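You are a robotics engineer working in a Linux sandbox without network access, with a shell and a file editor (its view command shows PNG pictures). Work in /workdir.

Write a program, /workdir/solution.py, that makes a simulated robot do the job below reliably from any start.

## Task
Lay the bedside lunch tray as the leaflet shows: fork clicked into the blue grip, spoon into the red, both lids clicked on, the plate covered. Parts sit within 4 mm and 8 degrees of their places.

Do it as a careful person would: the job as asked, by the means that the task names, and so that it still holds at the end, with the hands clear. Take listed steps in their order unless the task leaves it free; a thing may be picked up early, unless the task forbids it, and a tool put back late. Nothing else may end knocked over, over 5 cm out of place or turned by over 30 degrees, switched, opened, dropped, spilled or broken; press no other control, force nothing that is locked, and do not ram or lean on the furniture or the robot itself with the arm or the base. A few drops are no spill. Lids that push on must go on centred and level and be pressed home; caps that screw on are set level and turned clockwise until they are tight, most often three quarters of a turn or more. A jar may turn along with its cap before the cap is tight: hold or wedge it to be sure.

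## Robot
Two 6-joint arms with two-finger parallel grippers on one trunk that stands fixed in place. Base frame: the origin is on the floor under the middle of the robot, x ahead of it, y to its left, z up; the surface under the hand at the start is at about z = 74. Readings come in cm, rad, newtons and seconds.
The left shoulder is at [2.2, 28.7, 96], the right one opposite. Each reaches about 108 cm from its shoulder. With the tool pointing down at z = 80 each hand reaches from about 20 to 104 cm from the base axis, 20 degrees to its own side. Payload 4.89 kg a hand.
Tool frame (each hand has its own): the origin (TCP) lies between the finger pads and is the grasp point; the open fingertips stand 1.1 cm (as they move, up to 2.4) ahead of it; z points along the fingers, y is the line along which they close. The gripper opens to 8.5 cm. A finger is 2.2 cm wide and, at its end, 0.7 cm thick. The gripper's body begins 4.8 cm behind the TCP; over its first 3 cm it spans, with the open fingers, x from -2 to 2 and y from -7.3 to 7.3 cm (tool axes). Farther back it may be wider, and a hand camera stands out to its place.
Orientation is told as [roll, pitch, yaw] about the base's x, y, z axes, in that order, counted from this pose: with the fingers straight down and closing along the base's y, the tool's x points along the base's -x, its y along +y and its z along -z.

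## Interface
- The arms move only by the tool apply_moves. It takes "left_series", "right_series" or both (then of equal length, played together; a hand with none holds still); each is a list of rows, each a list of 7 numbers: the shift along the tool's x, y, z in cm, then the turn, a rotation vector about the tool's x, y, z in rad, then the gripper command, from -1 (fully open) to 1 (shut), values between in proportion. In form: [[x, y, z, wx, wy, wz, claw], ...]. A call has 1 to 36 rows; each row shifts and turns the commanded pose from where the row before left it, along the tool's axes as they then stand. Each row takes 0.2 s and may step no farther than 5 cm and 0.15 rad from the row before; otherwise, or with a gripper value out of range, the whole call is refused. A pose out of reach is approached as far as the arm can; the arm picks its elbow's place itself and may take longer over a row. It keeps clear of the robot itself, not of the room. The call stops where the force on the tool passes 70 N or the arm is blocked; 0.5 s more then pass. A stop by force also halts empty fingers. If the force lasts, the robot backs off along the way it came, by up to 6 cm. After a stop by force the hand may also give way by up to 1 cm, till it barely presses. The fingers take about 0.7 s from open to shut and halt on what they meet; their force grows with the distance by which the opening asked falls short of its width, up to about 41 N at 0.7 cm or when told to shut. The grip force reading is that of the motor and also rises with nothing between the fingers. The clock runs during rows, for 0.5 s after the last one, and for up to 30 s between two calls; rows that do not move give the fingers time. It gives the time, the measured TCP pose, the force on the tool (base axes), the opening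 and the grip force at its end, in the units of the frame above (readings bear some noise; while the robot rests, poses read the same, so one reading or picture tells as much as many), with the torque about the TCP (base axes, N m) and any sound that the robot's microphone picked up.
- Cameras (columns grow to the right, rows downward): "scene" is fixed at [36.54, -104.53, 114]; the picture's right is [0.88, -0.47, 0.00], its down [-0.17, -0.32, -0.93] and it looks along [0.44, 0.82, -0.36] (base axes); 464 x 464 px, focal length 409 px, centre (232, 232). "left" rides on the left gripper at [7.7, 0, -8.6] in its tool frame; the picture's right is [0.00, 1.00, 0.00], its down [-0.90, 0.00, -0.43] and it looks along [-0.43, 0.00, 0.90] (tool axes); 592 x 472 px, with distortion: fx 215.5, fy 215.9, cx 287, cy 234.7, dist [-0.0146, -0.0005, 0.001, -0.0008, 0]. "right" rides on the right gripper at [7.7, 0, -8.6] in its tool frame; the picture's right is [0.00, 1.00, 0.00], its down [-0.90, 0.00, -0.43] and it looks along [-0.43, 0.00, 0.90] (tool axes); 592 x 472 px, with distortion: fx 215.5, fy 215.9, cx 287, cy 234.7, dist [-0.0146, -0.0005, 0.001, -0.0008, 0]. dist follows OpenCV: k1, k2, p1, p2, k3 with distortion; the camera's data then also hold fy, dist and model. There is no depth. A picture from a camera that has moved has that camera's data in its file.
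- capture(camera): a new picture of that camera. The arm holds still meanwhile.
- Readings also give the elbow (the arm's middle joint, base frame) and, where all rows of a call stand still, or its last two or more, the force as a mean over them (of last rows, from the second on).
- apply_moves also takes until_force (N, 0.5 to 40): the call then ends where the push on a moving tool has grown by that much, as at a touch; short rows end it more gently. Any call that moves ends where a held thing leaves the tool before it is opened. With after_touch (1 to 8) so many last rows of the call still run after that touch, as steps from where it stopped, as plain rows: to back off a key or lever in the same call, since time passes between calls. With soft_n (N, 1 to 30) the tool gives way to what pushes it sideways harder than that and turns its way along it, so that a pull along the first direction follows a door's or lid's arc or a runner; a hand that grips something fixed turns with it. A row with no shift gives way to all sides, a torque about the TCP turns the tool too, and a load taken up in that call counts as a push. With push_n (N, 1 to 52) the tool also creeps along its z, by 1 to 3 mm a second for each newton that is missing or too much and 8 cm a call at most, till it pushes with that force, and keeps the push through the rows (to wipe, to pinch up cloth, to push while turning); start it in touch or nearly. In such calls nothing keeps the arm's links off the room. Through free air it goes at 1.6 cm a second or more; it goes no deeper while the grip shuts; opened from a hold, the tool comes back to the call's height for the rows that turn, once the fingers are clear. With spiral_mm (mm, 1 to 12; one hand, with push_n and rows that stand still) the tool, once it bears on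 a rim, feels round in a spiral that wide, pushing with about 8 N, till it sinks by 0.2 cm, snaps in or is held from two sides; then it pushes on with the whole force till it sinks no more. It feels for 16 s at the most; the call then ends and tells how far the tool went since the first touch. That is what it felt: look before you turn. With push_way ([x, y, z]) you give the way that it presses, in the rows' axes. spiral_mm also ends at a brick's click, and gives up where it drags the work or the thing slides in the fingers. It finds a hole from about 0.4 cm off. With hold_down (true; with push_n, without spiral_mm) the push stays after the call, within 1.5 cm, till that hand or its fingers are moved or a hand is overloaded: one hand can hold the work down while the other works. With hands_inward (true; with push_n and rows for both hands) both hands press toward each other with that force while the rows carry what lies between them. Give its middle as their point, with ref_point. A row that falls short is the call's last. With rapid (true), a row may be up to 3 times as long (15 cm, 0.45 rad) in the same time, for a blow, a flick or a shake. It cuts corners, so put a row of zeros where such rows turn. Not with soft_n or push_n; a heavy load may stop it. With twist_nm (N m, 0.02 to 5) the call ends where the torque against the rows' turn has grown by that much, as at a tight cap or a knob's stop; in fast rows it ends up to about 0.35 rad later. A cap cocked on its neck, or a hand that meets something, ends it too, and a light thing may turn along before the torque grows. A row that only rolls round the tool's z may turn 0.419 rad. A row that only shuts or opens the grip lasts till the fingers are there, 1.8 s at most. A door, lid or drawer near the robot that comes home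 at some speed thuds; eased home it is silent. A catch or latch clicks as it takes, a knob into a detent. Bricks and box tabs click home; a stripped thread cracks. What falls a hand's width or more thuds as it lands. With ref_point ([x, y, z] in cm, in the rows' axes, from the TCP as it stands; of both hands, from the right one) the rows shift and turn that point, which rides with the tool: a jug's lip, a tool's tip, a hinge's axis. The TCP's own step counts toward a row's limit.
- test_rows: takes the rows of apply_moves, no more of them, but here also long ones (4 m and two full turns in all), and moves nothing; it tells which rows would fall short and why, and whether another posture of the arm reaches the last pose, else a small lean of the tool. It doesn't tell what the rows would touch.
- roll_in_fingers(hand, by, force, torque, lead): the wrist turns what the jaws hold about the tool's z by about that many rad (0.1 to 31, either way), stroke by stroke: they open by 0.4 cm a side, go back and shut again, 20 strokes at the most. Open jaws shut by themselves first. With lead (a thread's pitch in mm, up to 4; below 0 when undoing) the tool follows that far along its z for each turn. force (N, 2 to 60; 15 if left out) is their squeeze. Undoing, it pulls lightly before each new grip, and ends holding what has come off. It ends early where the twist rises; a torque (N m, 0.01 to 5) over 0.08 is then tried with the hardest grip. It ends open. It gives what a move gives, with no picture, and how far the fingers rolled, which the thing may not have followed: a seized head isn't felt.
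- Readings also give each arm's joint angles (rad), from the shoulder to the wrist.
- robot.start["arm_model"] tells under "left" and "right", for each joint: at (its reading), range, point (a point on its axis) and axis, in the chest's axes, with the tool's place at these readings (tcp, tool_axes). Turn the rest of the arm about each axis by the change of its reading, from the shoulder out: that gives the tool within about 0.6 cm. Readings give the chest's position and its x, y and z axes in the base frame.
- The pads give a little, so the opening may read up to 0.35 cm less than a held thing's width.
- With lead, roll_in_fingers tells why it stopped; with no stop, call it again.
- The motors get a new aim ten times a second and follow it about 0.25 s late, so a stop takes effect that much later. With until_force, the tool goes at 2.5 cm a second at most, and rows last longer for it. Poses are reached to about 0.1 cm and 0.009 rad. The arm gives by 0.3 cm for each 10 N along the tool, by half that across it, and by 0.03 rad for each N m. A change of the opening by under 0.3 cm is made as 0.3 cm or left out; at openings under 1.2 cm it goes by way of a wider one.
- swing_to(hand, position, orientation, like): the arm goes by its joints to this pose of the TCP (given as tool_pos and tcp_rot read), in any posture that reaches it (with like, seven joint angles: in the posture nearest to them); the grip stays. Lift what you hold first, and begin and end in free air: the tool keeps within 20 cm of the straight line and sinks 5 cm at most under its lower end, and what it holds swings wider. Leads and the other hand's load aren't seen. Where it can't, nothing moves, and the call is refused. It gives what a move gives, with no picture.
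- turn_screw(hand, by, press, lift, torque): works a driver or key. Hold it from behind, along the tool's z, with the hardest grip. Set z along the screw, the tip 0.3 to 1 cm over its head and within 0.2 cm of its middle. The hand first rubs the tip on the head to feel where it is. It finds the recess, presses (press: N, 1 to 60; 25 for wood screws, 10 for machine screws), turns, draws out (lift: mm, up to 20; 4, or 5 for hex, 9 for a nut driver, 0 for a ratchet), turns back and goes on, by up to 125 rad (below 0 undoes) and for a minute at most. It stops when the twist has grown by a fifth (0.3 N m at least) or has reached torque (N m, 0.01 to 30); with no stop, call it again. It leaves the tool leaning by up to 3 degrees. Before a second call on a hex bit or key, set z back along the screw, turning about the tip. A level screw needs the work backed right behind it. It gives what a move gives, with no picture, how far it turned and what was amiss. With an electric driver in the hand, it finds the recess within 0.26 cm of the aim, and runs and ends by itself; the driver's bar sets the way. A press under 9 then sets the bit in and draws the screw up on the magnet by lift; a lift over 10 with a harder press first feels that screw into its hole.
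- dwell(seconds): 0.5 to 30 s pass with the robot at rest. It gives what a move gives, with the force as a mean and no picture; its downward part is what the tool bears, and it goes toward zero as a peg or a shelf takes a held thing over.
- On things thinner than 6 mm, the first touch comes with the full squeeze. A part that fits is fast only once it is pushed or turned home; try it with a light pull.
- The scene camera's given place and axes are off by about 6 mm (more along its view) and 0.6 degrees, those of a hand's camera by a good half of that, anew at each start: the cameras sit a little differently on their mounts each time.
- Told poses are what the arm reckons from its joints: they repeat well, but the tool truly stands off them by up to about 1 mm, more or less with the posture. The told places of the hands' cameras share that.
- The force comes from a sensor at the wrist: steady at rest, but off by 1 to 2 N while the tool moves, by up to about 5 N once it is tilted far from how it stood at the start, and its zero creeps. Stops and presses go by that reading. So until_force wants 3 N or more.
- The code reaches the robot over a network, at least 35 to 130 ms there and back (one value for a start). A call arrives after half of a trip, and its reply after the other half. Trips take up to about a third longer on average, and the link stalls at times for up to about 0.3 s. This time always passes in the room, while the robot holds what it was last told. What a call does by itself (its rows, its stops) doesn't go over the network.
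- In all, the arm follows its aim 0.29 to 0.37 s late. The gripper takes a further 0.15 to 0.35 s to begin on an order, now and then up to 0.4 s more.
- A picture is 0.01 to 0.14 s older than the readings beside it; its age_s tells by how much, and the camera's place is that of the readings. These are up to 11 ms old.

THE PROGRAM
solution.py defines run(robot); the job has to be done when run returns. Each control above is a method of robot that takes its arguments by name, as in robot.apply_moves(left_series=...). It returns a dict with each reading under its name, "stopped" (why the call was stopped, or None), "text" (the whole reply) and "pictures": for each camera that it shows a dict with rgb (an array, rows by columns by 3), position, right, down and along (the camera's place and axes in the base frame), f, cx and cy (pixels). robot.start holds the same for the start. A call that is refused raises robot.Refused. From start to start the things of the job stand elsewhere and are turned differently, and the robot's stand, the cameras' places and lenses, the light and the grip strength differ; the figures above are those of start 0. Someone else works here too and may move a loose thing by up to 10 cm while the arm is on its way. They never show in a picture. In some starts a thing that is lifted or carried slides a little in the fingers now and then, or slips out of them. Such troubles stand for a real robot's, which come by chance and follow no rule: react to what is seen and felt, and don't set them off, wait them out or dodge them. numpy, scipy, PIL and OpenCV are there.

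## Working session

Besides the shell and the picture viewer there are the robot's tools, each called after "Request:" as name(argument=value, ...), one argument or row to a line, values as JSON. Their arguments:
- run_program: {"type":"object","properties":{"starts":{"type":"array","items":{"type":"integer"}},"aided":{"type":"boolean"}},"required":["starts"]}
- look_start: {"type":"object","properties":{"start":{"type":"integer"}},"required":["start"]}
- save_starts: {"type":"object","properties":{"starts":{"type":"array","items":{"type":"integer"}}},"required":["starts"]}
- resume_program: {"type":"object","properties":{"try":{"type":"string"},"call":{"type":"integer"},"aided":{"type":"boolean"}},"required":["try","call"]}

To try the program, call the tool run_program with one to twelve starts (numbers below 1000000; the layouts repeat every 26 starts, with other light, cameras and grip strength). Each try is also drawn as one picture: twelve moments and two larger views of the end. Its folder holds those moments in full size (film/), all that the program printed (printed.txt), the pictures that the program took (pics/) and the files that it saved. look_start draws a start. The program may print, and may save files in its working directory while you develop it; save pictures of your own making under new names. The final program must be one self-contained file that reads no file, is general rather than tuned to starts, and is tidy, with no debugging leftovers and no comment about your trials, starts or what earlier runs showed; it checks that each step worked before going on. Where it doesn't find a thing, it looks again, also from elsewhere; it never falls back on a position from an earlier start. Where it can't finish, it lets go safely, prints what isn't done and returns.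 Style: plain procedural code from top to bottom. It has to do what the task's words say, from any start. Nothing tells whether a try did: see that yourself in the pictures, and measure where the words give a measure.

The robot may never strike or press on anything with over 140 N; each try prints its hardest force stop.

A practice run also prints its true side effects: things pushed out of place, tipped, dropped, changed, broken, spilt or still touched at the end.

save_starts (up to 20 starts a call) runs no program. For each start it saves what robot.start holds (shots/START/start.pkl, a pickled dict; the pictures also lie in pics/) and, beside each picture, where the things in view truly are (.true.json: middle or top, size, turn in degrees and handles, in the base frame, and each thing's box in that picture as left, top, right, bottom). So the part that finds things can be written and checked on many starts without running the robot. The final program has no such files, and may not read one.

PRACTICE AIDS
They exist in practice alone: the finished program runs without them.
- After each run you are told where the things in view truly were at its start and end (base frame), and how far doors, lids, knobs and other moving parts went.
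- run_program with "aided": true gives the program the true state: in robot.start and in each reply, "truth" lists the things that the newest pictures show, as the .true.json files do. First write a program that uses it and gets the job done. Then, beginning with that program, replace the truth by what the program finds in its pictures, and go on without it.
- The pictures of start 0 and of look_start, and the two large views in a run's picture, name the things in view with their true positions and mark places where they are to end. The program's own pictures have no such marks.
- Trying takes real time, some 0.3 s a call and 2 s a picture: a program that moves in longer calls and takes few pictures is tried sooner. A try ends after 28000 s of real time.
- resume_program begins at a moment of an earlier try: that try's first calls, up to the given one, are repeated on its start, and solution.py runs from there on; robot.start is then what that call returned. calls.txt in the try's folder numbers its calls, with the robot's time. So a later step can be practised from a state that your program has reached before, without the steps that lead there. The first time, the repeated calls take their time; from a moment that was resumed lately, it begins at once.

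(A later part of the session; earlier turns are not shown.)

```bash
cd /workdir/runs; for s in 2 10; do echo "== $s"; grep -E "PRINT|INJECT|= search" 021_start$s/log.txt | cut -c1-130 | sed 's/= search  -> None //' | awk '{k=$0; sub(/^ *[0-9.]+ +(PRINT [0-9]+ s:)?/,"",k); print}' ; done
```

```text
== 2
 124.4      INJECT blue grip 11
 128.4  PRINT 128 s: the blue grip fell from the fingers
 167.8    ERR blue grip [-0.01  0.02  0.06] tilt 85/96 yaw 52/-129.0 
 298.1      INJECT fork 27
 305.3  PRINT 305 s: the fork fell from the fingers
 358.4    ERR fork [-2.16  4.31  0.88] tilt 90/88 yaw 3/178.0 9s
 383.3  PRINT 383 s: no hand can take the fork to its place
 423.0    ERR fork [-2.01  3.74 -0.02] tilt 86/88 yaw -23/178.0 9s
 452.8  PRINT 453 s: no hand can take the fork to its place
 490.9    ERR fork [-2.    3.65  0.02] tilt 87/88 yaw -19/178.0 8s
 520.7  PRINT 521 s: no hand can take the fork to its place
 558.4    ERR fork [-2.07  1.78  0.65] tilt 93/88 yaw 17/178.0 8s
 588.3  PRINT 588 s: no hand can take the fork to its place
 625.9    ERR fork [-1.97  1.94  0.03] tilt 88/88 yaw -13/178.0 7s
 655.6  PRINT 656 s: no hand can take the fork to its place
 693.4    ERR fork [-2.08  1.75  0.67] tilt 92/88 yaw 14/178.0 8s
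 723.2  PRINT 723 s: no hand can take the fork to its place
 760.9    ERR fork [-2.07  1.99  0.67] tilt 93/88 yaw 16/178.0 7s
 790.6  PRINT 791 s: no hand can take the fork to its place
 849.9      ERR pot [ 0.06  0.07 -0.01] tilt 0/0 yaw -20/40.0 
 908.5      ERR pot [ 0.04  0.08 -0.01] tilt 0/0 yaw -32/40.0 
 928.9  PRINT 929 s: the spoon fell from the fingers
 970.9    ERR spoon [-0.05  0.24  0.11] tilt 90/90 yaw -179/1.0 9s
1040.8      ERR fork [-2.09  3.22  0.64] tilt 92/88 yaw 15/178.0 9s
1094.9      ERR pot [ 0.06  0.06 -0.01] tilt 0/0 yaw -25/40.0 5s
1153.1      ERR pot [ 0.08  0.09 -0.01] tilt 0/0 yaw -20/40.0 
1324.9      INJECT cup 8
1328.2  PRINT 1328 s: the cup fell from the fingers
1373.3    ERR cup [0.02 0.1  0.02] tilt 0/0 yaw -4/91.0 5s
1486.0  PRINT 1486 s: the cup is not quite in its place
1529.1    ERR cup [-0.01  0.12 -0.03] tilt 21/22 yaw 6/98.0 7s
1641.6  PRINT 1642 s: the cup is not quite in its place
1687.3    ERR cup [ 0.07  0.07 -0.04] tilt 19/20 yaw 44/119.0 6s
1805.3  PRINT 1805 s: the cup is not quite in its place
1851.0    ERR cup [0.01 0.09 0.01] tilt 17/18 yaw 33/143.0 6s
1959.3  PRINT 1959 s: the cup is not quite in its place
2004.7    ERR cup [-0.02  0.09  0.01] tilt 16/17 yaw 73/-166.0 6s
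2118.2  PRINT 2118 s: the cup is not quite in its place
2165.9    ERR cup [0.03 0.13 0.06] tilt 7/7 yaw 65/167.0 6s
2218.8      INJECT card 15
2223.6  PRINT 2224 s: the card fell from the fingers
2273.1    ERR card [0.04 0.06 0.02] tilt 85/88 yaw 148/148.0 
2362.5      ERR fork [-1.7   5.87  0.52] tilt 88/90 yaw -13/-179.0 10s
2362.5  PRINT 2362 s: no hand can take the card to its place
2412.2    ERR card [0.04 0.05 0.  ] tilt 86/88 yaw 148/148.0 5s
2459.7  PRINT 2460 s: the card is not where it was
2505.1    ERR card [ 0.05  0.07 -0.  ] tilt 85/88 yaw 148/148.0 
2588.1      ERR fork [-1.79  3.23  0.86] tilt 92/90 yaw 12/-179.0 9s
2595.4  PRINT 2595 s: the card is not where it was
2640.9    ERR card [ 0.05  0.05 -0.01] tilt 86/88 yaw 148/148.0 
2685.0  PRINT 2685 s: the card is not where it was
2729.9    ERR card [0.03 0.05 0.02] tilt 85/88 yaw 148/148.0 
2811.1      ERR fork [-1.86  4.93  1.09] tilt 89/90 yaw -6/-179.0 8s
2818.3  PRINT 2818 s: the card is not where it was
2863.1    ERR card [0.04 0.05 0.02] tilt 85/88 yaw 148/148.0 
2905.0  PRINT 2905 s: the card is not where it was
2949.7    ERR card [0.05 0.05 0.02] tilt 85/88 yaw 148/148.0 
3039.0      ERR fork [-1.83  5.67  1.1 ] tilt 90/90 yaw 5/-179.0 9s
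3039.0  PRINT 3039 s: no hand can take the card to its place
3065.4      INJECT plate 1
3067.4  PRINT 3067 s: the plate fell from the fingers
3102.8    ERR plate [-0.02  0.09 -0.  ] tilt 0/0 yaw -134/-134.0 
3207.0  PRINT 3207 s: the plate is not quite in its place
3255.3    ERR plate [ 0.03  0.08 -0.04] tilt 4/5 yaw 91/91.0 
3362.9  PRINT 3363 s: the plate is not quite in its place
3407.0    ERR plate [ 0.05  0.07 -0.01] tilt 4/5 yaw 91/91.0 
3510.1  PRINT 3510 s: the plate does not go into its place
3563.7    ERR plate [ 0.02  0.01 -0.01] tilt 5/5 yaw 92/92.0 
3666.0  PRINT 3666 s: the plate does not go into its place
3719.8    ERR plate [-0.03 -0.01 -0.03] tilt 5/5 yaw 92/92.0 
3816.5  PRINT 3816 s: the plate is not where it was
3860.6    ERR plate [ 0.03  0.03 -0.02] tilt 5/5 yaw 91/91.0 
3957.4  PRINT 3957 s: the plate does not go into its place
4011.4    ERR plate [ 0.    0.08 -0.02] tilt 5/5 yaw 92/92.0 
4116.4  PRINT 4116 s: the plate does not go into its place
4290.6      ERR fork [-1.84  9.46  0.15] tilt 87/90 yaw -48/-178.0 9s
4306.5      INJECT holder 4
4309.2  PRINT 4309 s: the holder fell from the fingers
4357.3    ERR holder [ 0.02  0.06 -0.02] tilt 20/21 yaw 106/-74.0 
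4484.4      ERR fork [-1.9  11.5   0.18] tilt 86/90 yaw -27/-178.0 11s
4501.4      INJECT beaker 19
4507.0  PRINT 4507 s: the beaker fell from the fingers
4556.8    ERR beaker [-0.04  0.04  0.02] tilt 90/91 yaw 129/-49.0 10s
4610.7  PRINT 4611 s: the beaker fell from the fingers
4659.6    ERR cup [0.04 0.07 0.06] tilt 7/8 yaw 61/167.0 8s
4749.0      ERR beaker [-0.07  0.04 -0.  ] tilt 93/88 yaw -30/-31.0 11s
4777.3  PRINT 4777 s: the tray is not where it was
4833.8    ERR beaker [-0.05  0.07 -0.01] tilt 87/88 yaw 150/-31.0 7s
4992.8  PRINT 4993 s: the beaker is not quite in its place
5035.4    ERR beaker [-0.02  0.02  0.03] tilt 0/0 yaw -4/19.0 11s
5078.2      INJECT spout lid 2
5080.4  PRINT 5080 s: the spout lid fell from the fingers
5113.1    ERR spout lid [-0.    0.09  0.01] tilt 0/0 yaw -57/-58.0 
5231.5  PRINT not done: fork, cup, card, plate, cover
== 10
 133.3      INJECT blue grip 21
 139.4  PRINT 139 s: the blue grip fell from the fingers
 174.3    ERR blue grip [0.06 0.01 0.02] tilt 90/90 yaw 66/-114.0 
 276.2      INJECT red grip 17
 281.4  PRINT 281 s: the red grip fell from the fingers
 358.6    ERR red grip [-2.42 29.3   0.6 ] tilt 139/90 yaw 21/-87.0 12s
 388.5  PRINT 388 s: no hand can take the red grip to its place
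 457.4    ERR red grip [-3.84 32.36  0.52] tilt 132/90 yaw 6/-87.0 12s
 486.7  PRINT 487 s: no hand can take the red grip to its place
 560.4  PRINT 560 s: the red grip is not found
 611.5    ERR red grip [-3.4  32.05 -0.45] tilt 133/90 yaw 27/-87.0 9s
 641.1  PRINT 641 s: no hand can take the red grip to its place
 712.7  PRINT 713 s: the red grip is not found
 764.1    ERR red grip [-3.89 32.1   0.69] tilt 131/90 yaw 15/-87.0 9s
 803.4  PRINT 803 s: the red grip is not where it was
 878.8  PRINT 879 s: the red grip is not found
 904.0      INJECT fork 20
 909.8  PRINT 910 s: the fork fell from the fingers
 953.9    ERR fork [11.88 13.36  0.79] tilt 88/89 yaw 8/-87.0 11s
 978.5  PRINT 978 s: no hand can take the fork to its place
1012.7    ERR fork [11.85 14.38  0.77] tilt 89/89 yaw 6/-87.0 11s
1037.2  PRINT 1037 s: no hand can take the fork to its place
1078.2    ERR fork [11.31 16.    1.36] tilt 91/89 yaw 3/-87.0 10s
1108.9  PRINT 1109 s: no hand can take the fork to its place
1150.8    ERR fork [11.26 16.67  1.36] tilt 91/89 yaw 2/-87.0 12s
1181.2  PRINT 1181 s: no hand can take the fork to its place
1218.3    ERR fork [11.62 16.8   0.88] tilt 87/89 yaw 10/-87.0 12s
1243.0  PRINT 1243 s: no hand can take the fork to its place
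1286.8    ERR fork [11.25 16.86  1.37] tilt 92/89 yaw 1/-87.0 12s
1311.2  PRINT 1311 s: no hand can take the fork to its place
1354.4    ERR fork [11.77 15.57  0.77] tilt 89/89 yaw 6/-87.0 11s
1379.0  PRINT 1379 s: no hand can take the fork to its place
1439.7      INJECT cup 5
1442.4  PRINT 1442 s: the cup fell from the fingers
1484.4    ERR cup [-11.45  13.39  -2.09] tilt 53/83 yaw 98/52.0 9s
1514.5  PRINT 1514 s: no hand can take the cup to its place
1550.3    ERR cup [-11.42  13.29  -1.86] tilt 54/83 yaw 96/52.0 8s
1580.5  PRINT 1580 s: no hand can take the cup to its place
1617.0    ERR cup [-11.41  13.22  -1.85] tilt 53/83 yaw 62/52.0 9s
1647.9  PRINT 1648 s: no hand can take the cup to its place
1684.5    ERR cup [-11.39  13.31  -1.84] tilt 53/83 yaw 65/52.0 9s
1714.8  PRINT 1715 s: no hand can take the cup to its place
1751.4    ERR cup [-11.41  13.26  -1.86] tilt 53/83 yaw 53/52.0 9s
1781.4  PRINT 1781 s: no hand can take the cup to its place
1820.8    ERR cup [-11.45  13.31  -2.03] tilt 52/83 yaw 53/52.0 10s
1852.7  PRINT 1853 s: no hand can take the cup to its place
1889.2    ERR cup [-11.46  13.27  -1.83] tilt 54/83 yaw 57/52.0 9s
1919.6  PRINT 1920 s: no hand can take the cup to its place
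1974.8      INJECT card 2
1977.9  PRINT 1978 s: the card fell from the fingers
2003.1    ERR card [ 0.04  0.07 -0.07] tilt 0/1 yaw -90/-90.0 
2101.5  PRINT 2102 s: the plate fell from the fingers
2141.5    ERR plate [0.03 0.07 0.03] tilt 0/0 yaw -89/-89.0 
2455.9      INJECT beaker 0
2457.7  PRINT 2458 s: the beaker fell from the fingers
2498.9    ERR beaker [-0.03 -0.02  0.01] tilt 0/0 yaw 17/163.0 12s
2645.7  PRINT not done: red grip, fork, spoon, cup
```

```bash
cd /workdir/dev; cat lib.py; cat t_show.py; cat carve.py | head -40; cat ed.py; ls; ls ../runs
```

```text
import sys,time,glob,pickle,os; os.environ['OMP_NUM_THREADS']='1'; sys.path[:0]=['/workdir','/workdir/dev']
import tw
exec(compile(''.join(open(f'/workdir/src/{n}.py').read() for n in('a_model','b_plan','c_move','d_see','e_task')),'SRC','exec'))
np.set_printoptions(suppress=True,linewidth=200,precision=3)
class Rep:
    def capture(s,camera): return dict(pictures={camera:s.p})
def reset():
    STATE.clear(); WORLD.clear(); HELD.clear(); LAID.clear()
    STATE.update(robot=Rep(),claw={},shoulder={h:np.array([6,42.*s,96]) for h,s in SIDE.items()},mount={h:np.eye(4) for h in SIDE})
def view_of(snap):
    p,t,l,h=snap[:4]; STATE['robot'].p=p; STATE['reading']=l; v=photograph(h); v['rgb']=p['rgb']; v['truth']=t; return v
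def snaps(folder):
    S=pickle.load(open(folder+'/snaps.pkl','rb'))
    files=sorted((f for f in glob.glob(folder+'/pics/*.png') if not f.split('/')[-1].startswith('000_')),key=lambda f:int(f.split('/')[-1].split('_')[0]))
    for s,f in zip(S,files[len(files)-len(S):] if len(files)>len(S) else files): s['file']=f; s['folder']=folder
    return S
def restore(s):
    reset(); WORLD.update(s['world']); HELD.update(s['held']); LAID.extend(s['laid']); STATE['mount']=dict(s['mount'])
    return load_view(s)
def load_view(s):
    p=dict(s['pic']); p['rgb']=cv2.imread(s['file'])[:,:,::-1].copy()
    v=view_of((p,s['truth'],s['reading'],s['hand'])); v['id']=s['id']; return v
def draw(v,items,scale=2,box=None,gain=1.3,hidden=None,text=None):
    im=np.clip(cv2.resize(v['rgb'][:,:,::-1],None,fx=scale,fy=scale,interpolation=cv2.INTER_CUBIC)*gain,0,255).astype(np.uint8); allp=[]
    if hidden is not None: im[cv2.resize(hidden,None,fx=scale,fy=scale,interpolation=0)>900,0]=160
    for n,f in items:
        P=sample(outline(n,f,v)+(RIDGES if n=='tray' else []),spacing_for(n,60))[0]; uv=project(v,place(f,P)); allp.append(uv)
        for x,y in ((uv+.5)*scale-.5).round().astype(int):
            if 0<=x<im.shape[1] and 0<=y<im.shape[0]: cv2.circle(im,(int(x),int(y)),1,(0,255,0),-1)
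    if box:
        c=np.clip(np.median(allp[0],0)*scale,box//2,[im.shape[1]-box//2,im.shape[0]-box//2]).astype(int); im=im[c[1]-box//2:c[1]+box//2,c[0]-box//2:c[0]+box//2].copy()
    if text: cv2.putText(im,text,(4,14),0,.45,(0,255,255))
    return im
from view import grid
def wrap(a,p=360): return (a+p/2)%p-p/2
from carve import *
ims=[]
for a in sys.argv[2:]:
    d,ids=a.split(':'); S={s['id']:s for s in snaps('../runs/'+d)}
    for i in map(int,ids.split(',')):
        s=S[min(S,key=lambda k:abs(k-i))]; v=restore(s); n=[x.split(':')[1] for x in s['tag'].split('/') if x.split(':')[1]]
        im=draw(v,[(n[0],WORLD[n[0]])] if n and n[0] in WORLD and sys.argv[1]!='0' else [],1,text=' '*12+'%s %d'%(s['tag'].split('/')[0],s['id']))[:360,70:520]; ims.append(im)
grid(ims,4)
from lib import *
def truths(s):
    T=tw.world_of([t for t in s['truth'] if t['tilt']==0 and t['name']!='weighted grip' or t['name'].startswith('short')])
    for t in s['truth']:
        if t['name']=='weighted grip' and t['tilt']==0:
            f=pose(*t['centre'][:2],74)
            for n in CRADLES:
                if n in s['world'] and distance(s['world'][n],f)<1.5: T[n]=f
    return T
if __name__=='__main__':
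  names=['blue grip','pot','cup','plate','cover','bowl','bowl lid','holder','beaker','spout lid']
  acc={n:[0,0] for n in names}; G={}
  for n in names:
    P=np.concatenate(SOLIDS[n][:1]); R=np.hypot(P[:,0],P[:,1]).max()+.5; H=np.concatenate(SOLIDS[n])[:,2].max()+.5
    G[n]=np.meshgrid(np.arange(0,R,.04),np.arange(-.4,H,.04))
  for d in sys.argv[1:]:
    for s in snaps(d):
        if 'survey' in s['tag']: continue
        v=restore(s); T=truths(s); cam=camera_of(v)
        sm=cv2.GaussianBlur(v['tone'],(0,0),.7); dx,dy=(cv2.Sobel(sm,-1,a,1-a,scale=.125)/(sm[...,:1]+40) for a in(1,0))
        for n in names:
            if n not in T or n in [x for x,_ in HELD.values()] or distance(T[n],cam)>27 or n not in WORLD or distance(WORLD[n],T[n])>1: continue
            hid=screen(v,n); r,z=G[n]
            for a in np.arange(0,6.28,.26):
                p=place(T[n],np.stack([r*np.cos(a),r*np.sin(a),z],-1).reshape(-1,3)); q=place(T[n],np.stack([(r+1e-3)*np.cos(a+.01),(r+1e-3)*np.sin(a+.01),z],-1).reshape(-1,3))
                u=project(v,p); t=project(v,q)-u; t/=norm(t,axis=1,keepdims=True)+1e-9
                m=u.astype(np.float32).reshape(*r.shape,2); gx,gy=(cv2.remap(g,m,None,cv2.INTER_LINEAR).reshape(-1,3) for g in(dx,dy))
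                e=norm(gx*t[:,1:]-gy*t[:,:1],axis=1); fr=lookup(hid,u)<p[:,2]
                acc[n][0]+=(np.sqrt(e)*fr).reshape(r.shape); acc[n][1]+=fr.reshape(r.shape)
  pickle.dump((acc,G),open('../tmp/carve.pkl','wb'))
A,B,C,D,E=['/workdir/src/%s.py'%n for n in('a_model','b_plan','c_move','d_see','e_task')]
def sub(f,a,b,n=1):
    s=open(f).read(); assert a in s,(f,a); open(f,'w').write(s.replace(a,b,n))
def between(f,a,b,new):
    s=open(f).read(); i=s.index(a); j=s.index(b,i+1) if b else len(s); open(f,'w').write(s[:i]+new+s[j:])
ba.py
base0.py
base1.py
build.sh
carve.py
carve2.py
carve3.py
colstat.py
ed.py
fake.py
fit0.py
fit1.py
fitfing.py
geo.py
inj.py
layouts.py
lib.py
meas.py
ortho.py
ortho2.py
plantest.py
pr.sh
t_cal.py
t_cal2.py
t_cal3.py
t_col.py
t_dry.py
t_err.py
t_find.py
t_leaf.py
t_moved.py
t_old.py
t_plan1.py
t_put.py
t_rest.py
t_show.py
t_slide.py
t_x.py
tw.py
view.py
wrap.py
002_start1
004_start0
005_start12
006_start12
007_start12
008_start12
009_start12
010_start12
011_start12
012_start12
013_start12
014_start12
015_start12
016_start12
017_start12
018_start12
019_start0
019_start1
019_start10
019_start11
019_start2
019_start3
019_start4
019_start5
019_start6
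019_start7
019_start8
019_start9
020_start0
020_start1
020_start4
021_start0
021_start10
021_start2
021_start3
021_start5
021_start6
```

```bash
cd /workdir/runs; grep -vE "^ *[0-9.]+ +\.[0-9]+ " 021_start3/log.txt | awk '$1<352' | cut -c1-170 | grep -v photo | tail -75
```

```text
 254.5    = misplaced (blue grip) -> 0.04  
 254.5  > lay (red grip, 0)
 259.2    = misplaced (red grip) -> 161.32  
 259.2    = plan (red grip) -> None  
 259.2    = plan (red grip) -> (left, <-1.16 -0.67 5.97|-150 60 -180>, 0.00, <68.80 -16.02 76.60|86 60 -90>)  
 259.2    = plan (red grip) -> (left, <0.27 1.52 5.20|-100 90 0>, 0.00, <58.82 -15.40 76.60|86 -10 90>)  
 259.2    > take (red grip, f)
 259.2      = plan (red grip) -> (left, <-1.16 -0.67 5.97|-150 60 -180>, 0.00, <68.80 -16.02 76.60|86 60 -90>)  
 265.3        = fit (blue grip) -> (<59.10 -10.57 76.60|-93 70 -90>, 0.76)  
 265.3        = fit (plate) -> (<68.86 25.44 74.00|89 0 0>, 0.64)  
 265.3        = fit (cover) -> (<94.45 25.91 74.00|0 0 0>, 0.60)  
 268.5        = fit (red grip) -> (<80.58 46.60 74.06|-6 0 0>, 0.72)  
 268.5        = find (red grip) -> (<80.58 46.60 74.06|-6 0 0>, 0.72)  
 268.5      = recheck (red grip) -> 0.03 ERR red grip [-0.02  0.    0.06] tilt 0/0 yaw -6/-173.0 
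 271.1        = fit (red grip) -> (<80.59 46.60 74.06|-6 0 0>, 0.64)  
 271.1        = find (red grip) -> (<80.59 46.60 74.06|-6 0 0>, 0.64)  
 271.1      = recheck (red grip) -> 0.01 ERR red grip [-0.01  0.    0.06] tilt 0/0 yaw -6/-173.0 
 275.7    = take  -> (left, <68.80 -16.02 76.60|86 60 -90>)  
 277.2      = fit (red grip) -> (<80.58 46.59 76.62|-5 0 0>, 0.60)  
 277.2      = fit (red grip) -> (<80.86 46.72 76.59|-6 -3 2>, 0.58)  
 277.2    = recheck_load (left) -> v115 ERR red grip [ 0.   -0.01  0.02] tilt 0/0 yaw -5/-173.0 
 277.2    > put (left, <68.80 -16.02 76.60|86 60 -90>, 1.50)
 286.3        = fit (red grip) -> (<68.48 -15.84 79.77|88 60 -88>, 0.63)  
 286.3        = fit (red grip) -> (<68.49 -15.80 78.97|113 57 -61>, 0.49)  
 286.3      = recheck_load (left) -> v118 ERR red grip [-0.01  0.07 -0.06] tilt 89/90 yaw 88/-93.0 
 286.3        = fit (tray) -> (<72.00 -9.57 74.00|-94 0 0>, 0.81)  
 299.3      = fit (red grip) -> (<68.82 -15.88 76.56|87 60 -89>, 0.65)  
 299.3      = find (red grip) -> (<68.82 -15.88 76.56|87 60 -89>, 0.65)  
 299.3    = recheck (red grip) -> 0.12 ERR red grip [-0.07  0.11 -0.02] tilt 90/90 yaw 87/-93.0 
 306.2    > take (red grip, f)
 306.2      = plan (red grip) -> (left, <-1.52 -0.27 5.20|10 90 0>, 0.00, <58.82 -15.40 76.60|-94 80 -90>)  
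 311.6        = fit (blue grip) -> (<59.05 -10.53 76.60|-93 70 -90>, 0.67)  
 311.6        = fit (pot) -> (<64.07 -37.55 74.00|0 0 0>, 0.29)  
 311.6        = fit (fork) -> (<61.52 -39.26 75.40|164 0 0>, 0.41)  
 318.4        = fit (red grip) -> (<68.79 -15.86 76.56|87 60 -89>, 0.66)  
 318.4        = find (red grip) -> (<68.79 -15.86 76.56|87 60 -89>, 0.66)  
 318.4      = recheck (red grip) -> 0.05 ERR red grip [-0.1   0.1  -0.02] tilt 90/90 yaw 87/-93.0 
 319.9        = fit (red grip) -> (<68.78 -15.87 76.56|87 60 -89>, 0.65)  
 319.9        = find (red grip) -> (<68.78 -15.87 76.56|87 60 -89>, 0.65)  
 319.9      = recheck (red grip) -> 0.01 ERR red grip [-0.11  0.1  -0.02] tilt 90/90 yaw 87/-93.0 
 319.9        = fit (blue grip) -> (<59.11 -10.52 76.60|-94 70 -90>, 0.67)  
 326.1    = take  -> (left, <58.82 -15.40 76.60|-94 80 -90>)  
 327.6      = fit (red grip) -> (<68.81 -15.79 79.18|87 60 -89>, 0.59)  
 327.6      = fit (red grip) -> (<68.77 -15.71 78.91|90 59 -86>, 0.58)  
 327.6    = recheck_load (left) -> v139 ERR red grip [-0.08  0.12  0.1 ] tilt 90/90 yaw 87/-94.0 
 327.6    > put (left, <58.82 -15.40 76.60|-94 80 -90>, 1.50)
 334.6        = fit (red grip) -> (<58.73 -15.29 79.56|-92 80 -88>, 0.59)  
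 334.6        = fit (red grip) -> (<58.73 -15.29 79.57|-92 80 -89>, 0.58)  
 334.6      = recheck_load (left) -> v141 ERR red grip [ 0.02 -0.   -0.02] tilt 90/90 yaw -92/-92.0 
 334.6        = fit (tray) -> (<71.97 -9.55 74.00|-94 0 0>, 0.67)  
 345.5      = fit (red grip) -> (<58.84 -15.39 76.63|-93 80 -90>, 0.60)  
 345.5      = find (red grip) -> (<58.85 -15.39 76.63|-93 80 -90>, 0.60)  
 345.5    = recheck (red grip) -> 0.03 ERR red grip [-0.07  0.03  0.03] tilt 90/90 yaw -93/-93.0 
 345.5    = misplaced (red grip) -> 0.11  
 345.5  > lay (fork, 0)
 350.4    = plan (fork) -> None  
 350.4    = plan (fork) -> None  
 350.4    = plan (fork) -> None  
 350.4    = plan (fork) -> None  
 350.4    = plan (fork) -> None  
 350.4    = plan (fork) -> None  
 350.4    = plan (fork) -> None  
 350.4    = plan (fork) -> None  
 350.4    = plan (fork) -> None  
 350.4    = plan (fork) -> None  
 350.4    = plan (fork) -> None  
 350.4    = plan (fork) -> None  
 350.4    = plan (fork) -> None  
 350.4    > take (fork, f)
 350.4      = plan (fork) -> None  
 350.4    ! take RuntimeError('no hand can take the fork to its place')
 350.4  ! lay RuntimeError('no hand can take the fork to its place')
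 350.4  PRINT 350 s: no hand can take the fork to its place
 350.4  > lay (fork, 1)
 350.4    > search (fork)
```

```bash
cd /workdir/runs; grep -vE "^ *[0-9.]+ +\.[0-9]+ " 021_start3/log.txt | awk '$1>1264 && $1<1395' | cut -c1-170 | head -60
```

```text
1264.7    = plan (spoon) -> None  
1264.7    = plan (spoon) -> None  
1264.7    = plan (spoon) -> None  
1264.7    = plan (spoon) -> None  
1264.7    = plan (spoon) -> None  
1264.7    = plan (spoon) -> None  
1264.7    = plan (spoon) -> None  
1264.7    = plan (spoon) -> None  
1264.7    = plan (spoon) -> None  
1264.7    = plan (spoon) -> None  
1264.7    = plan (spoon) -> None  
1264.7    = plan (spoon) -> None  
1264.7    = plan (spoon) -> None  
1264.7    > take (spoon, f)
1264.7      = plan (spoon) -> None  
1264.7    ! take RuntimeError('no hand can take the spoon to its place')
1264.7  ! lay RuntimeError('no hand can take the spoon to its place')
1264.7  PRINT 1265 s: no hand can take the spoon to its place
1264.7  > lay (pot, 0)
1264.7    = misplaced (pot) -> 78.38  
1264.7    = plan (pot) -> (right, <0.00 0.00 4.07|100 0 180>, 0.00, <81.65 -11.38 74.70|-4 0 0>)  
1264.7    > take (pot, f)
1264.7      = plan (pot) -> (right, <0.00 0.00 4.07|100 0 180>, 0.00, <81.65 -11.38 74.70|-4 0 0>)  
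1269.5      photo 501 right look_at:
1269.5        = fit (blue grip) -> (<59.11 -10.51 76.60|-93 70 -90>, 0.81)  
1269.5        = fit (cup) -> (<92.39 -13.05 74.00|0 0 0>, 0.65)  
1269.5        = fit (red grip) -> (<58.85 -15.40 76.63|-93 80 -90>, 0.76)  
1269.5        = fit (holder) -> (<73.09 -54.09 74.00|163 0 0>, 0.56)  
1269.5        = fit (spout lid) -> (<77.78 -38.40 74.00|-86 0 0>, 0.40)  
1269.5        = fit (fork) -> (<61.56 -39.23 75.53|164 0 0>, 0.49)  
1269.5        = fit (bowl lid) -> (<90.17 -44.92 74.00|0 0 0>, 0.63)  
1269.5        = fit (spoon) -> (<66.42 -40.48 75.51|164 0 0>, 0.58)  
1274.7      photo 504 right take:pot
1274.7        = fit (pot) -> (<64.12 -37.40 74.00|0 0 0>, 0.31)  
1274.7        = find (pot) -> (<63.94 -38.09 74.00|0 0 0>, 0.32)  
1274.7      = recheck (pot) -> 0.08 ERR pot [-28.48 -14.8    0.01] tilt 0/0 yaw 0/108.0 
1277.1      photo 507 right take:pot
1277.1        = fit (pot) -> (<64.12 -37.40 74.00|0 0 0>, 0.31)  
1277.1        = find (pot) -> (<63.87 -38.20 74.00|0 0 0>, 0.34)  
1277.1      = recheck (pot) -> 0.84 ERR pot [-28.73 -15.6    0.01] tilt 0/0 yaw 0/108.0 
1277.1      = plan (pot) -> (right, <0.00 0.00 4.07|100 0 180>, 0.00, <81.65 -11.38 74.70|-4 0 0>)  
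1279.0      photo 509 right take:pot
1279.0        = fit (pot) -> (<63.89 -38.24 74.00|0 0 0>, 0.31)  
1279.0        = find (pot) -> (<64.44 -36.28 74.00|0 0 0>, 0.32)  
1279.0      = recheck (pot) -> 0.04 ERR pot [-28.71 -15.64   0.01] tilt 0/0 yaw 0/108.0 
1280.4      photo 511 right take:pot
1280.4        = fit (pot) -> (<63.92 -38.12 74.00|0 0 0>, 0.33)  
1280.4        = find (pot) -> (<63.92 -38.10 74.00|0 0 0>, 0.33)  
1280.4      = recheck (pot) -> 0.13 ERR pot [-28.68 -15.52   0.01] tilt 0/0 yaw 0/108.0 
1280.4        = fit (spout lid) -> (<77.80 -38.39 74.00|-77 0 0>, 0.16)  
1280.4      = gone (spout lid) -> True  
1280.4      > search (spout lid)
1285.8        photo 514 right look_at:
1289.0        photo 516 right look_at:
1294.5        photo 518 right look_at:
1302.0        photo 520 right look_at:
1302.0        = find (spout lid) -> (<77.75 -38.37 73.99|-31 -0 -1>, 0.71)  
1302.0        = find (spout lid) -> (<77.74 -38.37 73.98|-74 1 -1>, 0.63)  
1308.9        photo 522 right look_at:
1312.4        photo 524 right look_at:
```

```bash
cd /workdir/runs; grep -vE "^ *[0-9.]+ +\.[0-9]+ " 021_start3/log.txt | cut -c1-170 | grep -v photo | head -42; cd ../dev; python t_show.py 0 021_start3:2,4,6,8,10,12,14,16,18,20,22,24; cat view.py; cat tw.py
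```

```text
   0.0  > survey ()
  27.2    = fit (tray) -> (<72.05 -9.46 74.00|-94 0 0>, 0.80)  
  27.2    = find (leaflet) -> (<103.00 -11.11 74.00|-91 0 0>, 0.56)  
  27.2    = find (plate) -> (<63.54 -34.95 74.00|142 0 0>, 0.07)  
  27.2    = find (plate) -> (<68.98 25.58 74.00|88 0 0>, 0.66)  
  27.2    = find (cover) -> (<89.57 -39.11 74.00|0 0 0>, 0.06)  
  27.2    = find (cover) -> (<94.41 26.01 74.00|0 0 0>, 0.71)  
  27.2    = find (holder) -> (<73.08 -53.81 74.00|163 0 0>, 0.60)  
  27.2    = find (holder) -> (<71.78 46.92 74.00|100 0 0>, 0.13)  
  27.2    = find (bowl) -> (<105.84 -40.77 74.00|0 0 0>, 0.55)  
  27.2    = find (bowl) -> (<107.11 5.04 74.00|0 0 0>, 0.21)  
  27.2    = find (bowl lid) -> (<90.13 -44.63 74.00|0 0 0>, 0.80)  
  27.2    = find (bowl lid) -> (<73.21 22.24 74.00|0 0 0>, 0.08)  
  27.2    = find (spout lid) -> (<77.80 -38.15 74.00|-86 0 0>, 0.53)  
  27.2    = find (spout lid) -> (<74.04 47.17 74.00|67 0 0>, 0.15)  
  27.2    = find (blue grip) -> (<71.29 -51.02 74.00|0 0 0>, 0.25)  
  27.2    = find (blue grip) -> (<73.08 45.84 74.00|0 0 0>, 0.83)  
  27.2    = find (red grip) -> (<104.78 -3.99 74.00|0 0 0>, 0.10)  
  27.2    = find (red grip) -> (<80.60 46.76 74.00|0 0 0>, 0.80)  
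  27.2    = find (pot) -> (<64.17 -37.22 74.00|0 0 0>, 0.36)  
  27.2    = find (pot) -> (<61.53 7.51 74.00|0 0 0>, 0.21)  
  27.2    = find (card) -> (<99.18 -3.19 74.80|-78 0 0>, 0.58)  
  27.2    = find (card) -> (<99.18 -3.19 74.80|-78 0 0>, 0.58)  
  27.2    = find (beaker) -> (<84.78 -62.36 74.00|0 0 0>, 0.62)  
  27.2    = find (beaker) -> (<48.29 46.75 74.00|0 0 0>, 0.18)  
  27.2    = find (cup) -> (<92.48 -12.89 74.00|0 0 0>, 0.72)  
  27.2    = find (cup) -> (<103.45 4.53 74.00|0 0 0>, 0.40)  
  27.2    = find (rest) -> (<63.86 -39.96 74.00|164 0 0>, 0.58)  6s
  27.2    = find (rest) -> (<84.19 6.53 74.00|-3 0 0>, 0.26)  10s
  27.2    = find (spoon) -> (<66.41 -40.38 75.40|164 0 0>, 0.62)  
  27.2    = find (fork) -> (<61.57 -39.06 75.40|164 0 0>, 0.54)  
 100.9    = fit (tray) -> (<71.95 -9.60 74.00|-94 0 0>, 0.81)  
 100.9    = fit (blue grip) -> (<72.96 45.72 74.00|0 0 0>, 0.82)  
 100.9    = fit (cover) -> (<94.36 25.90 74.00|0 0 0>, 0.73)  
 100.9    = fit (spout lid) -> (<77.71 -38.38 74.00|-91 0 0>, 0.53)  
 100.9    = fit (card) -> (<99.05 -3.35 74.80|-78 0 0>, 0.69)  
 100.9    = fit (cup) -> (<92.40 -13.04 74.00|0 0 0>, 0.72)  
 100.9    = fit (bowl) -> (<105.81 -40.96 74.00|0 0 0>, 0.55)  
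 100.9    = fit (leaflet) -> (<102.96 -11.26 74.00|-91 0 0>, 0.57)  
 100.9    = fit (beaker) -> (<84.72 -62.68 74.00|0 0 0>, 0.66)  
 100.9    = fit (bowl lid) -> (<90.09 -44.89 74.00|0 0 0>, 0.78)  
 100.9    = fit (red grip) -> (<80.50 46.65 74.00|0 0 0>, 0.81)  
import sys,pickle,cv2,numpy as np,glob
def load(f): return pickle.load(open(f,'rb'))
if __name__=='__main__':
    fs=sys.argv[2:]; sc=float(sys.argv[1])
    ims=[]
    for f in fs:
        im=cv2.imread(f) if f.endswith('png') else load(f)[0]['rgb'][:,:,::-1].copy()
        im=cv2.resize(im,(int(592*sc),int(472*sc)),interpolation=cv2.INTER_CUBIC if sc>1 else cv2.INTER_AREA)
        cv2.putText(im,f.split('/')[-1],(5,15),0,0.5,(0,255,255))
        ims.append(im)
    nc=min(len(ims),max(1,int(1800/(592*sc))))
    while len(ims)%nc: ims.append(ims[0]*0)
    cv2.imwrite('/workdir/tmp/a.png',np.vstack([np.hstack(ims[i:i+nc]) for i in range(0,len(ims),nc)]))
def crop(f,x0,y0,w,h,sc,gain=1.3):
    im=load(f)[0]['rgb'][y0:y0+h,x0:x0+w,::-1] if isinstance(f,str) else f[y0:y0+h,x0:x0+w,::-1]
    return np.clip(cv2.resize(im,None,fx=sc,fy=sc,interpolation=cv2.INTER_CUBIC)*gain,0,255).astype(np.uint8)
def grid(ims,nc,out='/workdir/tmp/a.png'):
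    ims=list(ims)
    H=max(i.shape[0] for i in ims);W=max(i.shape[1] for i in ims)
    ims=[cv2.copyMakeBorder(i,0,H-i.shape[0],0,W-i.shape[1],0) for i in ims]
    while len(ims)%nc: ims.append(ims[0]*0)
    cv2.imwrite(out,np.vstack([np.hstack(ims[i:i+nc]) for i in range(0,len(ims),nc)]))
"""truth -> my frames"""
import numpy as np, pickle, glob
from scipy.spatial.transform import Rotation as Rot
def _p(x,y,z,yaw):
    T=np.eye(4); T[:3,:3]=Rot.from_euler('z',yaw,degrees=True).as_matrix(); T[:3,3]=x,y,z; return T
NAMES={'bedside tray':'tray','lipped plate':'plate','plate cover':'cover','pea soup bowl':'bowl','soup bowl lid':'bowl lid','two-handled holder':'holder','peach dessert pot':'pot','tablet cup':'cup','feeding beaker':'beaker','diet card':'card','spout lid':'spout lid','card stand':'stand','cutlery rest':'rest','short fork':'fork','short spoon':'spoon','leaflet':'leaflet','weighted grip':'grip'}
def world_of(things):
    W={}; grips=[]
    for t in things:
        n=NAMES.get(t['name']); x,y,z=t['centre']; f=t['foot_top_z'][0]
        if n is None: continue
        if n=='grip': grips.append(_p(x,y,f,0))
        elif n=='rest': W[n]=_p(x,y,f,t['yaw']-90)
        elif n=='fork': W[n]=_p(x,y,75.4,t['yaw']+180)@_p(0,-.3,0,0)
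        elif n=='spoon': W[n]=_p(x,y,75.4,t['yaw']+180)
        elif n=='leaflet': W[n]=_p(x,y,74,t['yaw'])@_p(0,-9.65,0,0)
        else: W[n]=_p(x,y,f,t['yaw'])
    if len(grips)==2: W['blue grip'],W['red grip']=grips
    if 'card' in W and 'stand' not in W: W['stand']=W['card']@_p(0,0,-.8,0)
    return W
def snaps(folder): return [pickle.load(open(f,'rb')) for f in sorted(glob.glob(folder+'/snap*.pkl'))]
def layout(folder):
    S=snaps(folder); seen={}
    for s in sorted(S,key=lambda s:-sum(t['name']=='weighted grip' for t in s[1])):
        for t in s[1]: seen.setdefault((t['name'],tuple(t['centre'])),t)
    return world_of(seen.values()),list(seen.values())
```

View /workdir/tmp/a.png

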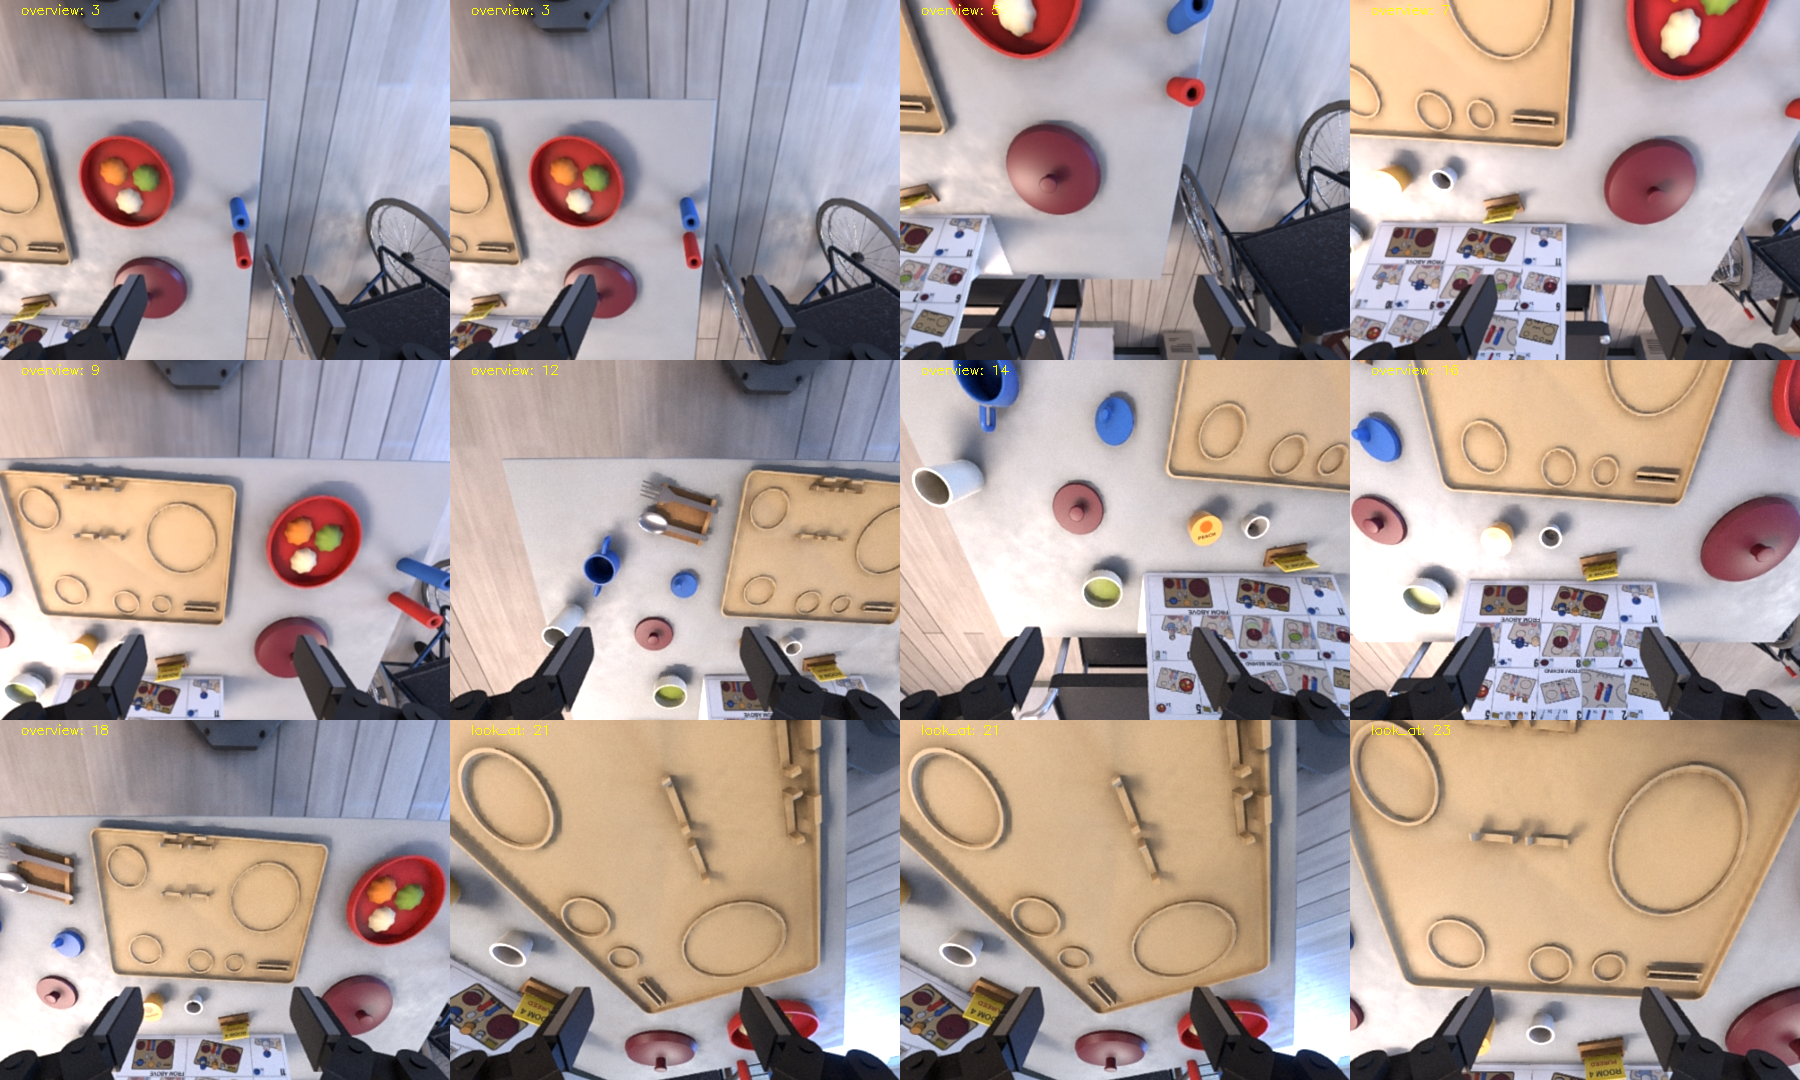

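```bash
cd /workdir/runs; for d in 019_start* 020_start*; do echo "$d: $(grep -E 'PRINT|fell|lost|left the tool' $d/log.txt 2>/dev/null | cut -c1-110 | head -4 | tr '\n' '|')"; done; ls 019_start0 021_start5; head -c 1500 021_start5/calls.txt
```

```text
019_start0: 
019_start1: 
019_start10: 
019_start11: 
019_start2: 
019_start3: 
019_start4: 
019_start5: 
019_start6: 
019_start7: 
019_start8: 
019_start9: 
020_start0:  156.3      .69 r 24  [67.52 -7.82 85.73] F [-0.5 -0.2 -0.7] w 0.0 g 32.9  stopped in row 19 (right hand): the| 479.9      .289 l 25  [93.08 28.35 94.39] F [ 0.5  0.4 -0.9] w 0.0 g 29.5  stopped in row 6 (left hand): the | 590.8        .369 r 1  [ 65.02 -27.42  82.2 ] F [ 0.2 -0.1  0.6] w 3.4 g 0.1 snap stopped in row 1 (right han|
020_start1:  745.7      .571 r 9  [ 73.79 -11.68  88.67] F [-0.2  0.3  0.5] w 3.44 g 0.1  stopped in row 3 (right hand): t|
020_start4:  352.4      .203 r 21  [ 68.11 -23.86  81.84] F [-0.2 -0.3  0.2] w 0.0 g 20.2  stopped in row 14 (right hand):| 925.5      .681 r 11  [ 60.67 -24.21  85.11] F [ 0.3  0.1 -0.9] w 3.36 g 0.1  stopped in row 4 (right hand): |1158.8      .875 r 9  [ 77.22 -22.29  89.37] F [0.5 0.8 0.4] w 3.43 g 0.1  stopped in row 4 (right hand): the |
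019_start0:
cal.pkl
calls.txt
film
film.png
pics
printed.txt
snap_001_survey.pkl
snap_002_survey.pkl
snap_003_survey.pkl
snap_004_survey.pkl
snap_005_calib.pkl
snap_006_calib.pkl
snap_007_calib.pkl
snap_008_survey.pkl
snap_009_survey.pkl
snap_010_survey.pkl
snap_011_survey.pkl
snap_012_calib.pkl
snap_013_calib.pkl
snap_014_calib.pkl
solution.py

021_start5:
calls.txt
film
film.png
log.txt
pics
printed.txt
snaps.pkl
solution.py
1 1.9 s apply_moves
2 4.1 s apply_moves
3 4.2 s capture
4 6.4 s apply_moves
5 6.5 s capture
6 9.1 s apply_moves
7 9.2 s capture
8 11.2 s apply_moves
9 11.2 s capture
10 14.7 s apply_moves
11 16.8 s apply_moves
12 16.9 s capture
13 19.1 s apply_moves
14 19.2 s capture
15 21.8 s apply_moves
16 21.9 s capture
17 23.9 s apply_moves
18 23.9 s capture
19 27.3 s apply_moves
20 61.1 s apply_moves
21 61.2 s capture
22 64.2 s apply_moves
23 64.3 s capture
24 68.7 s apply_moves
25 68.8 s capture
26 76.8 s apply_moves
27 76.9 s capture
28 81.9 s apply_moves
29 86.5 s apply_moves
30 86.6 s capture
31 92.6 s apply_moves
32 92.7 s capture
33 99.8 s apply_moves
34 105.6 s apply_moves
35 105.7 s capture
36 107.6 s apply_moves
37 110.8 s apply_moves
38 110.9 s capture
39 112.2 s apply_moves
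40 112.3 s capture
41 115.6 s apply_moves
42 116.7 s apply_moves
43 118.3 s apply_moves
44 119.8 s apply_moves
45 119.9 s capture
46 126.7 s apply_moves
47 126.8 s capture
48 128.0 s apply_moves
49 129.1 s apply_moves
50 132.3 s apply_moves
51 133.8 s apply_moves
52 135.6 s apply_moves
53 136.7 s apply_moves
54 138.1 s apply_moves
55 138.2 s capture
56 142.2 s apply_moves
57 148.1 s apply_moves
58 148.2 s capture
59 151.7 s apply_moves
60 151.8 s capture
61 153.2 s apply_moves
62 153.3 s capture
63 156.3 s apply_moves
64 157.6 s apply_moves
65 158.7 s apply_moves
66 159.9 s apply_moves
67 161.6 s apply_moves
68 163.1 s apply_moves
69 163.2 s capture
70 168.6 s apply_moves
71 170.3 s apply_moves
72 172.7 s a
```

```bash
cd /workdir/runs; for x in "021_start5 1015 1028" "021_start10 2090 2103" "021_start2 915 930" "021_start2 4600 4612"; do set -- $x; echo "== $x"; awk -v a=$2 -v b=$3 '$1>a && $1<b' $1/log.txt | grep -E "^ *[0-9.]+ +\.[0-9]+ |PRINT|ERR" | cut -c1-170; done
```

```text
== 021_start5 1015 1028
1015.5      .511 l 2  [75.09 31.93 83.62] F [-0.3  0.   0.1] w 2.35 g 0.1   
1016.7      = recheck (plate) -> 0.01 ERR plate [-0.09  0.01 -0.02] tilt 0/0 yaw -79/-81.0 
1016.7      .513 l 11 until=4 [75.1  31.92 77.52] F [ 0.   0.2 -0.4] w 2.35 g 0.2   
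1020.2      .514 l 2  [75.16 32.01 77.64] F [-0.4 -0.1  0. ] w 2.35 g 0.0   
1021.4      .515 l 2  [75.09 31.92 77.54] F [-0.6  0.   0. ] w 2.35 g 0.0   
1022.5      .516 l 2  [75.17 32.   77.67] F [-0.1 -0.1  0.2] w 2.35 g 0.0   
1023.6      .517 l 2  [75.14 32.   77.57] F [-0.1  0.   0. ] w 0.49 g 38.3   
1025.3    .518 l 4  [75.1  32.05 80.14] F [-0.4  0.2 -0.4] w 0.0 g 32.7  the held thing left the tool; the commanded p 
1026.7  PRINT 1027 s: the plate fell from the fingers
1026.7      .519 l 2  [75.11 32.05 80.13] F [-0.6  0.2 -0.5] w 8.53 g 0.1   
== 021_start10 2090 2103
2093.2      .910 l 2  [70.35 29.11 77.58] F [-0.1  0.   0.6] w 2.39 g 0.0   
2094.3      .911 l 2  [70.25 29.19 77.68] F [ 0.1 -0.2  0.2] w 2.39 g 0.0   
2095.4      .912 l 2  [70.32 29.24 77.59] F [-0.1 -0.1  0.6] w 2.39 g 0.1   
2096.5      .913 l 2  [70.31 29.24 77.59] F [-0.6 -0.4  0.5] w 0.43 g 30.2   
2098.1    .914 l 4  [70.38 29.24 80.03] F [ 0.1  0.1 -3.5] w 0.43 g 30.2   
2099.6    = recheck_load (left) -> v915 ERR plate [ 0.04  0.03 -0.03] tilt 1/1 yaw -91/-91.0 
2099.6      .916 l 13  [70.02 20.39 81.72] F [0.1 0.6 0.5] w 0.0 g 26.8  the held thing left the tool; the commanded p 
2101.5  PRINT 2102 s: the plate fell from the fingers
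2101.5      .917 l 2  [70.01 20.35 81.75] F [-0.1  0.7  0.6] w 8.53 g 0.1   
== 021_start2 915 930
 919.1      = recheck (spoon) -> 0.06 ERR spoon [ 0.06  0.23 -0.05] tilt 90/90 yaw 180/0.0 
 919.1      .371 r 2  [ 68.34 -37.72  83.39] F [ 0.1 -0.9  0.5] w 2.99 g 0.0   
 920.4      .372 r 2  [ 68.42 -37.68  83.38] F [ 0.  -0.5  0.3] w 2.99 g 0.1   
 921.5      .373 r 2  [ 68.35 -37.59  83.3 ] F [ 0.6 -0.6  0. ] w 2.99 g 0.0   
 922.6      = recheck (spoon) -> 0.02 ERR spoon [ 0.04  0.23 -0.05] tilt 90/90 yaw 180/0.0 
 922.6      .375 r 10 until=4 [ 68.37 -37.67  77.32] F [ 0.  -1.   0.1] w 2.99 g 0.0   
 925.9      .376 r 2  [ 68.37 -37.67  77.32] F [ 0.1 -1.   0.3] w 0.99 g 25.8   
 927.3    .377 r 4  [ 68.35 -37.67  79.82] F [ 0.3 -1.   0.1] w 0.0 g 19.4  the held thing left the tool; the commanded p 
 928.9  PRINT 929 s: the spoon fell from the fingers
 928.9      .378 r 2  [ 68.35 -37.67  79.81] F [ 0.1 -1.  -0.1] w 8.53 g 0.1   
== 021_start2 4600 4612
4601.0      .2381 l 2  [74.86  5.86 78.42] F [-2.5 -0.2 -0.2] w 6.83 g 0.3   
4602.1      .2382 l 2  [74.94  5.93 78.32] F [-2.1 -0.6 -0.5] w 6.83 g 0.2   
4603.1      .2383 l 2  [74.93  5.95 78.45] F [-2.9 -0.6 -0.5] w 6.83 g 0.3   
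4604.2      .2384 l 2  [74.92  5.96 78.48] F [-3.2 -0.7  1.8] w 4.76 g 25.3   
4606.5    .2385 l 4  [74.92  5.96 80.93] F [-2.  -0.2 -1.5] w 4.76 g 25.4   
4607.9    = recheck_load (left) -> v2386 ERR beaker [ 0.05  0.06 -0.1 ] tilt 88/90 yaw 130/-48.0 
4607.9      .2387 l 18  [70.59 10.58 90.29] F [ 0.1 -1.4  0.2] w 0.0 g 17.3  the held thing left the tool; the commanded p 
4610.7  PRINT 4611 s: the beaker fell from the fingers
4610.7      .2388 l 15  [ 46.    50.03 102.97] F [-0.6 -1.4 -0.3] w 0.0 g 21.3   
```

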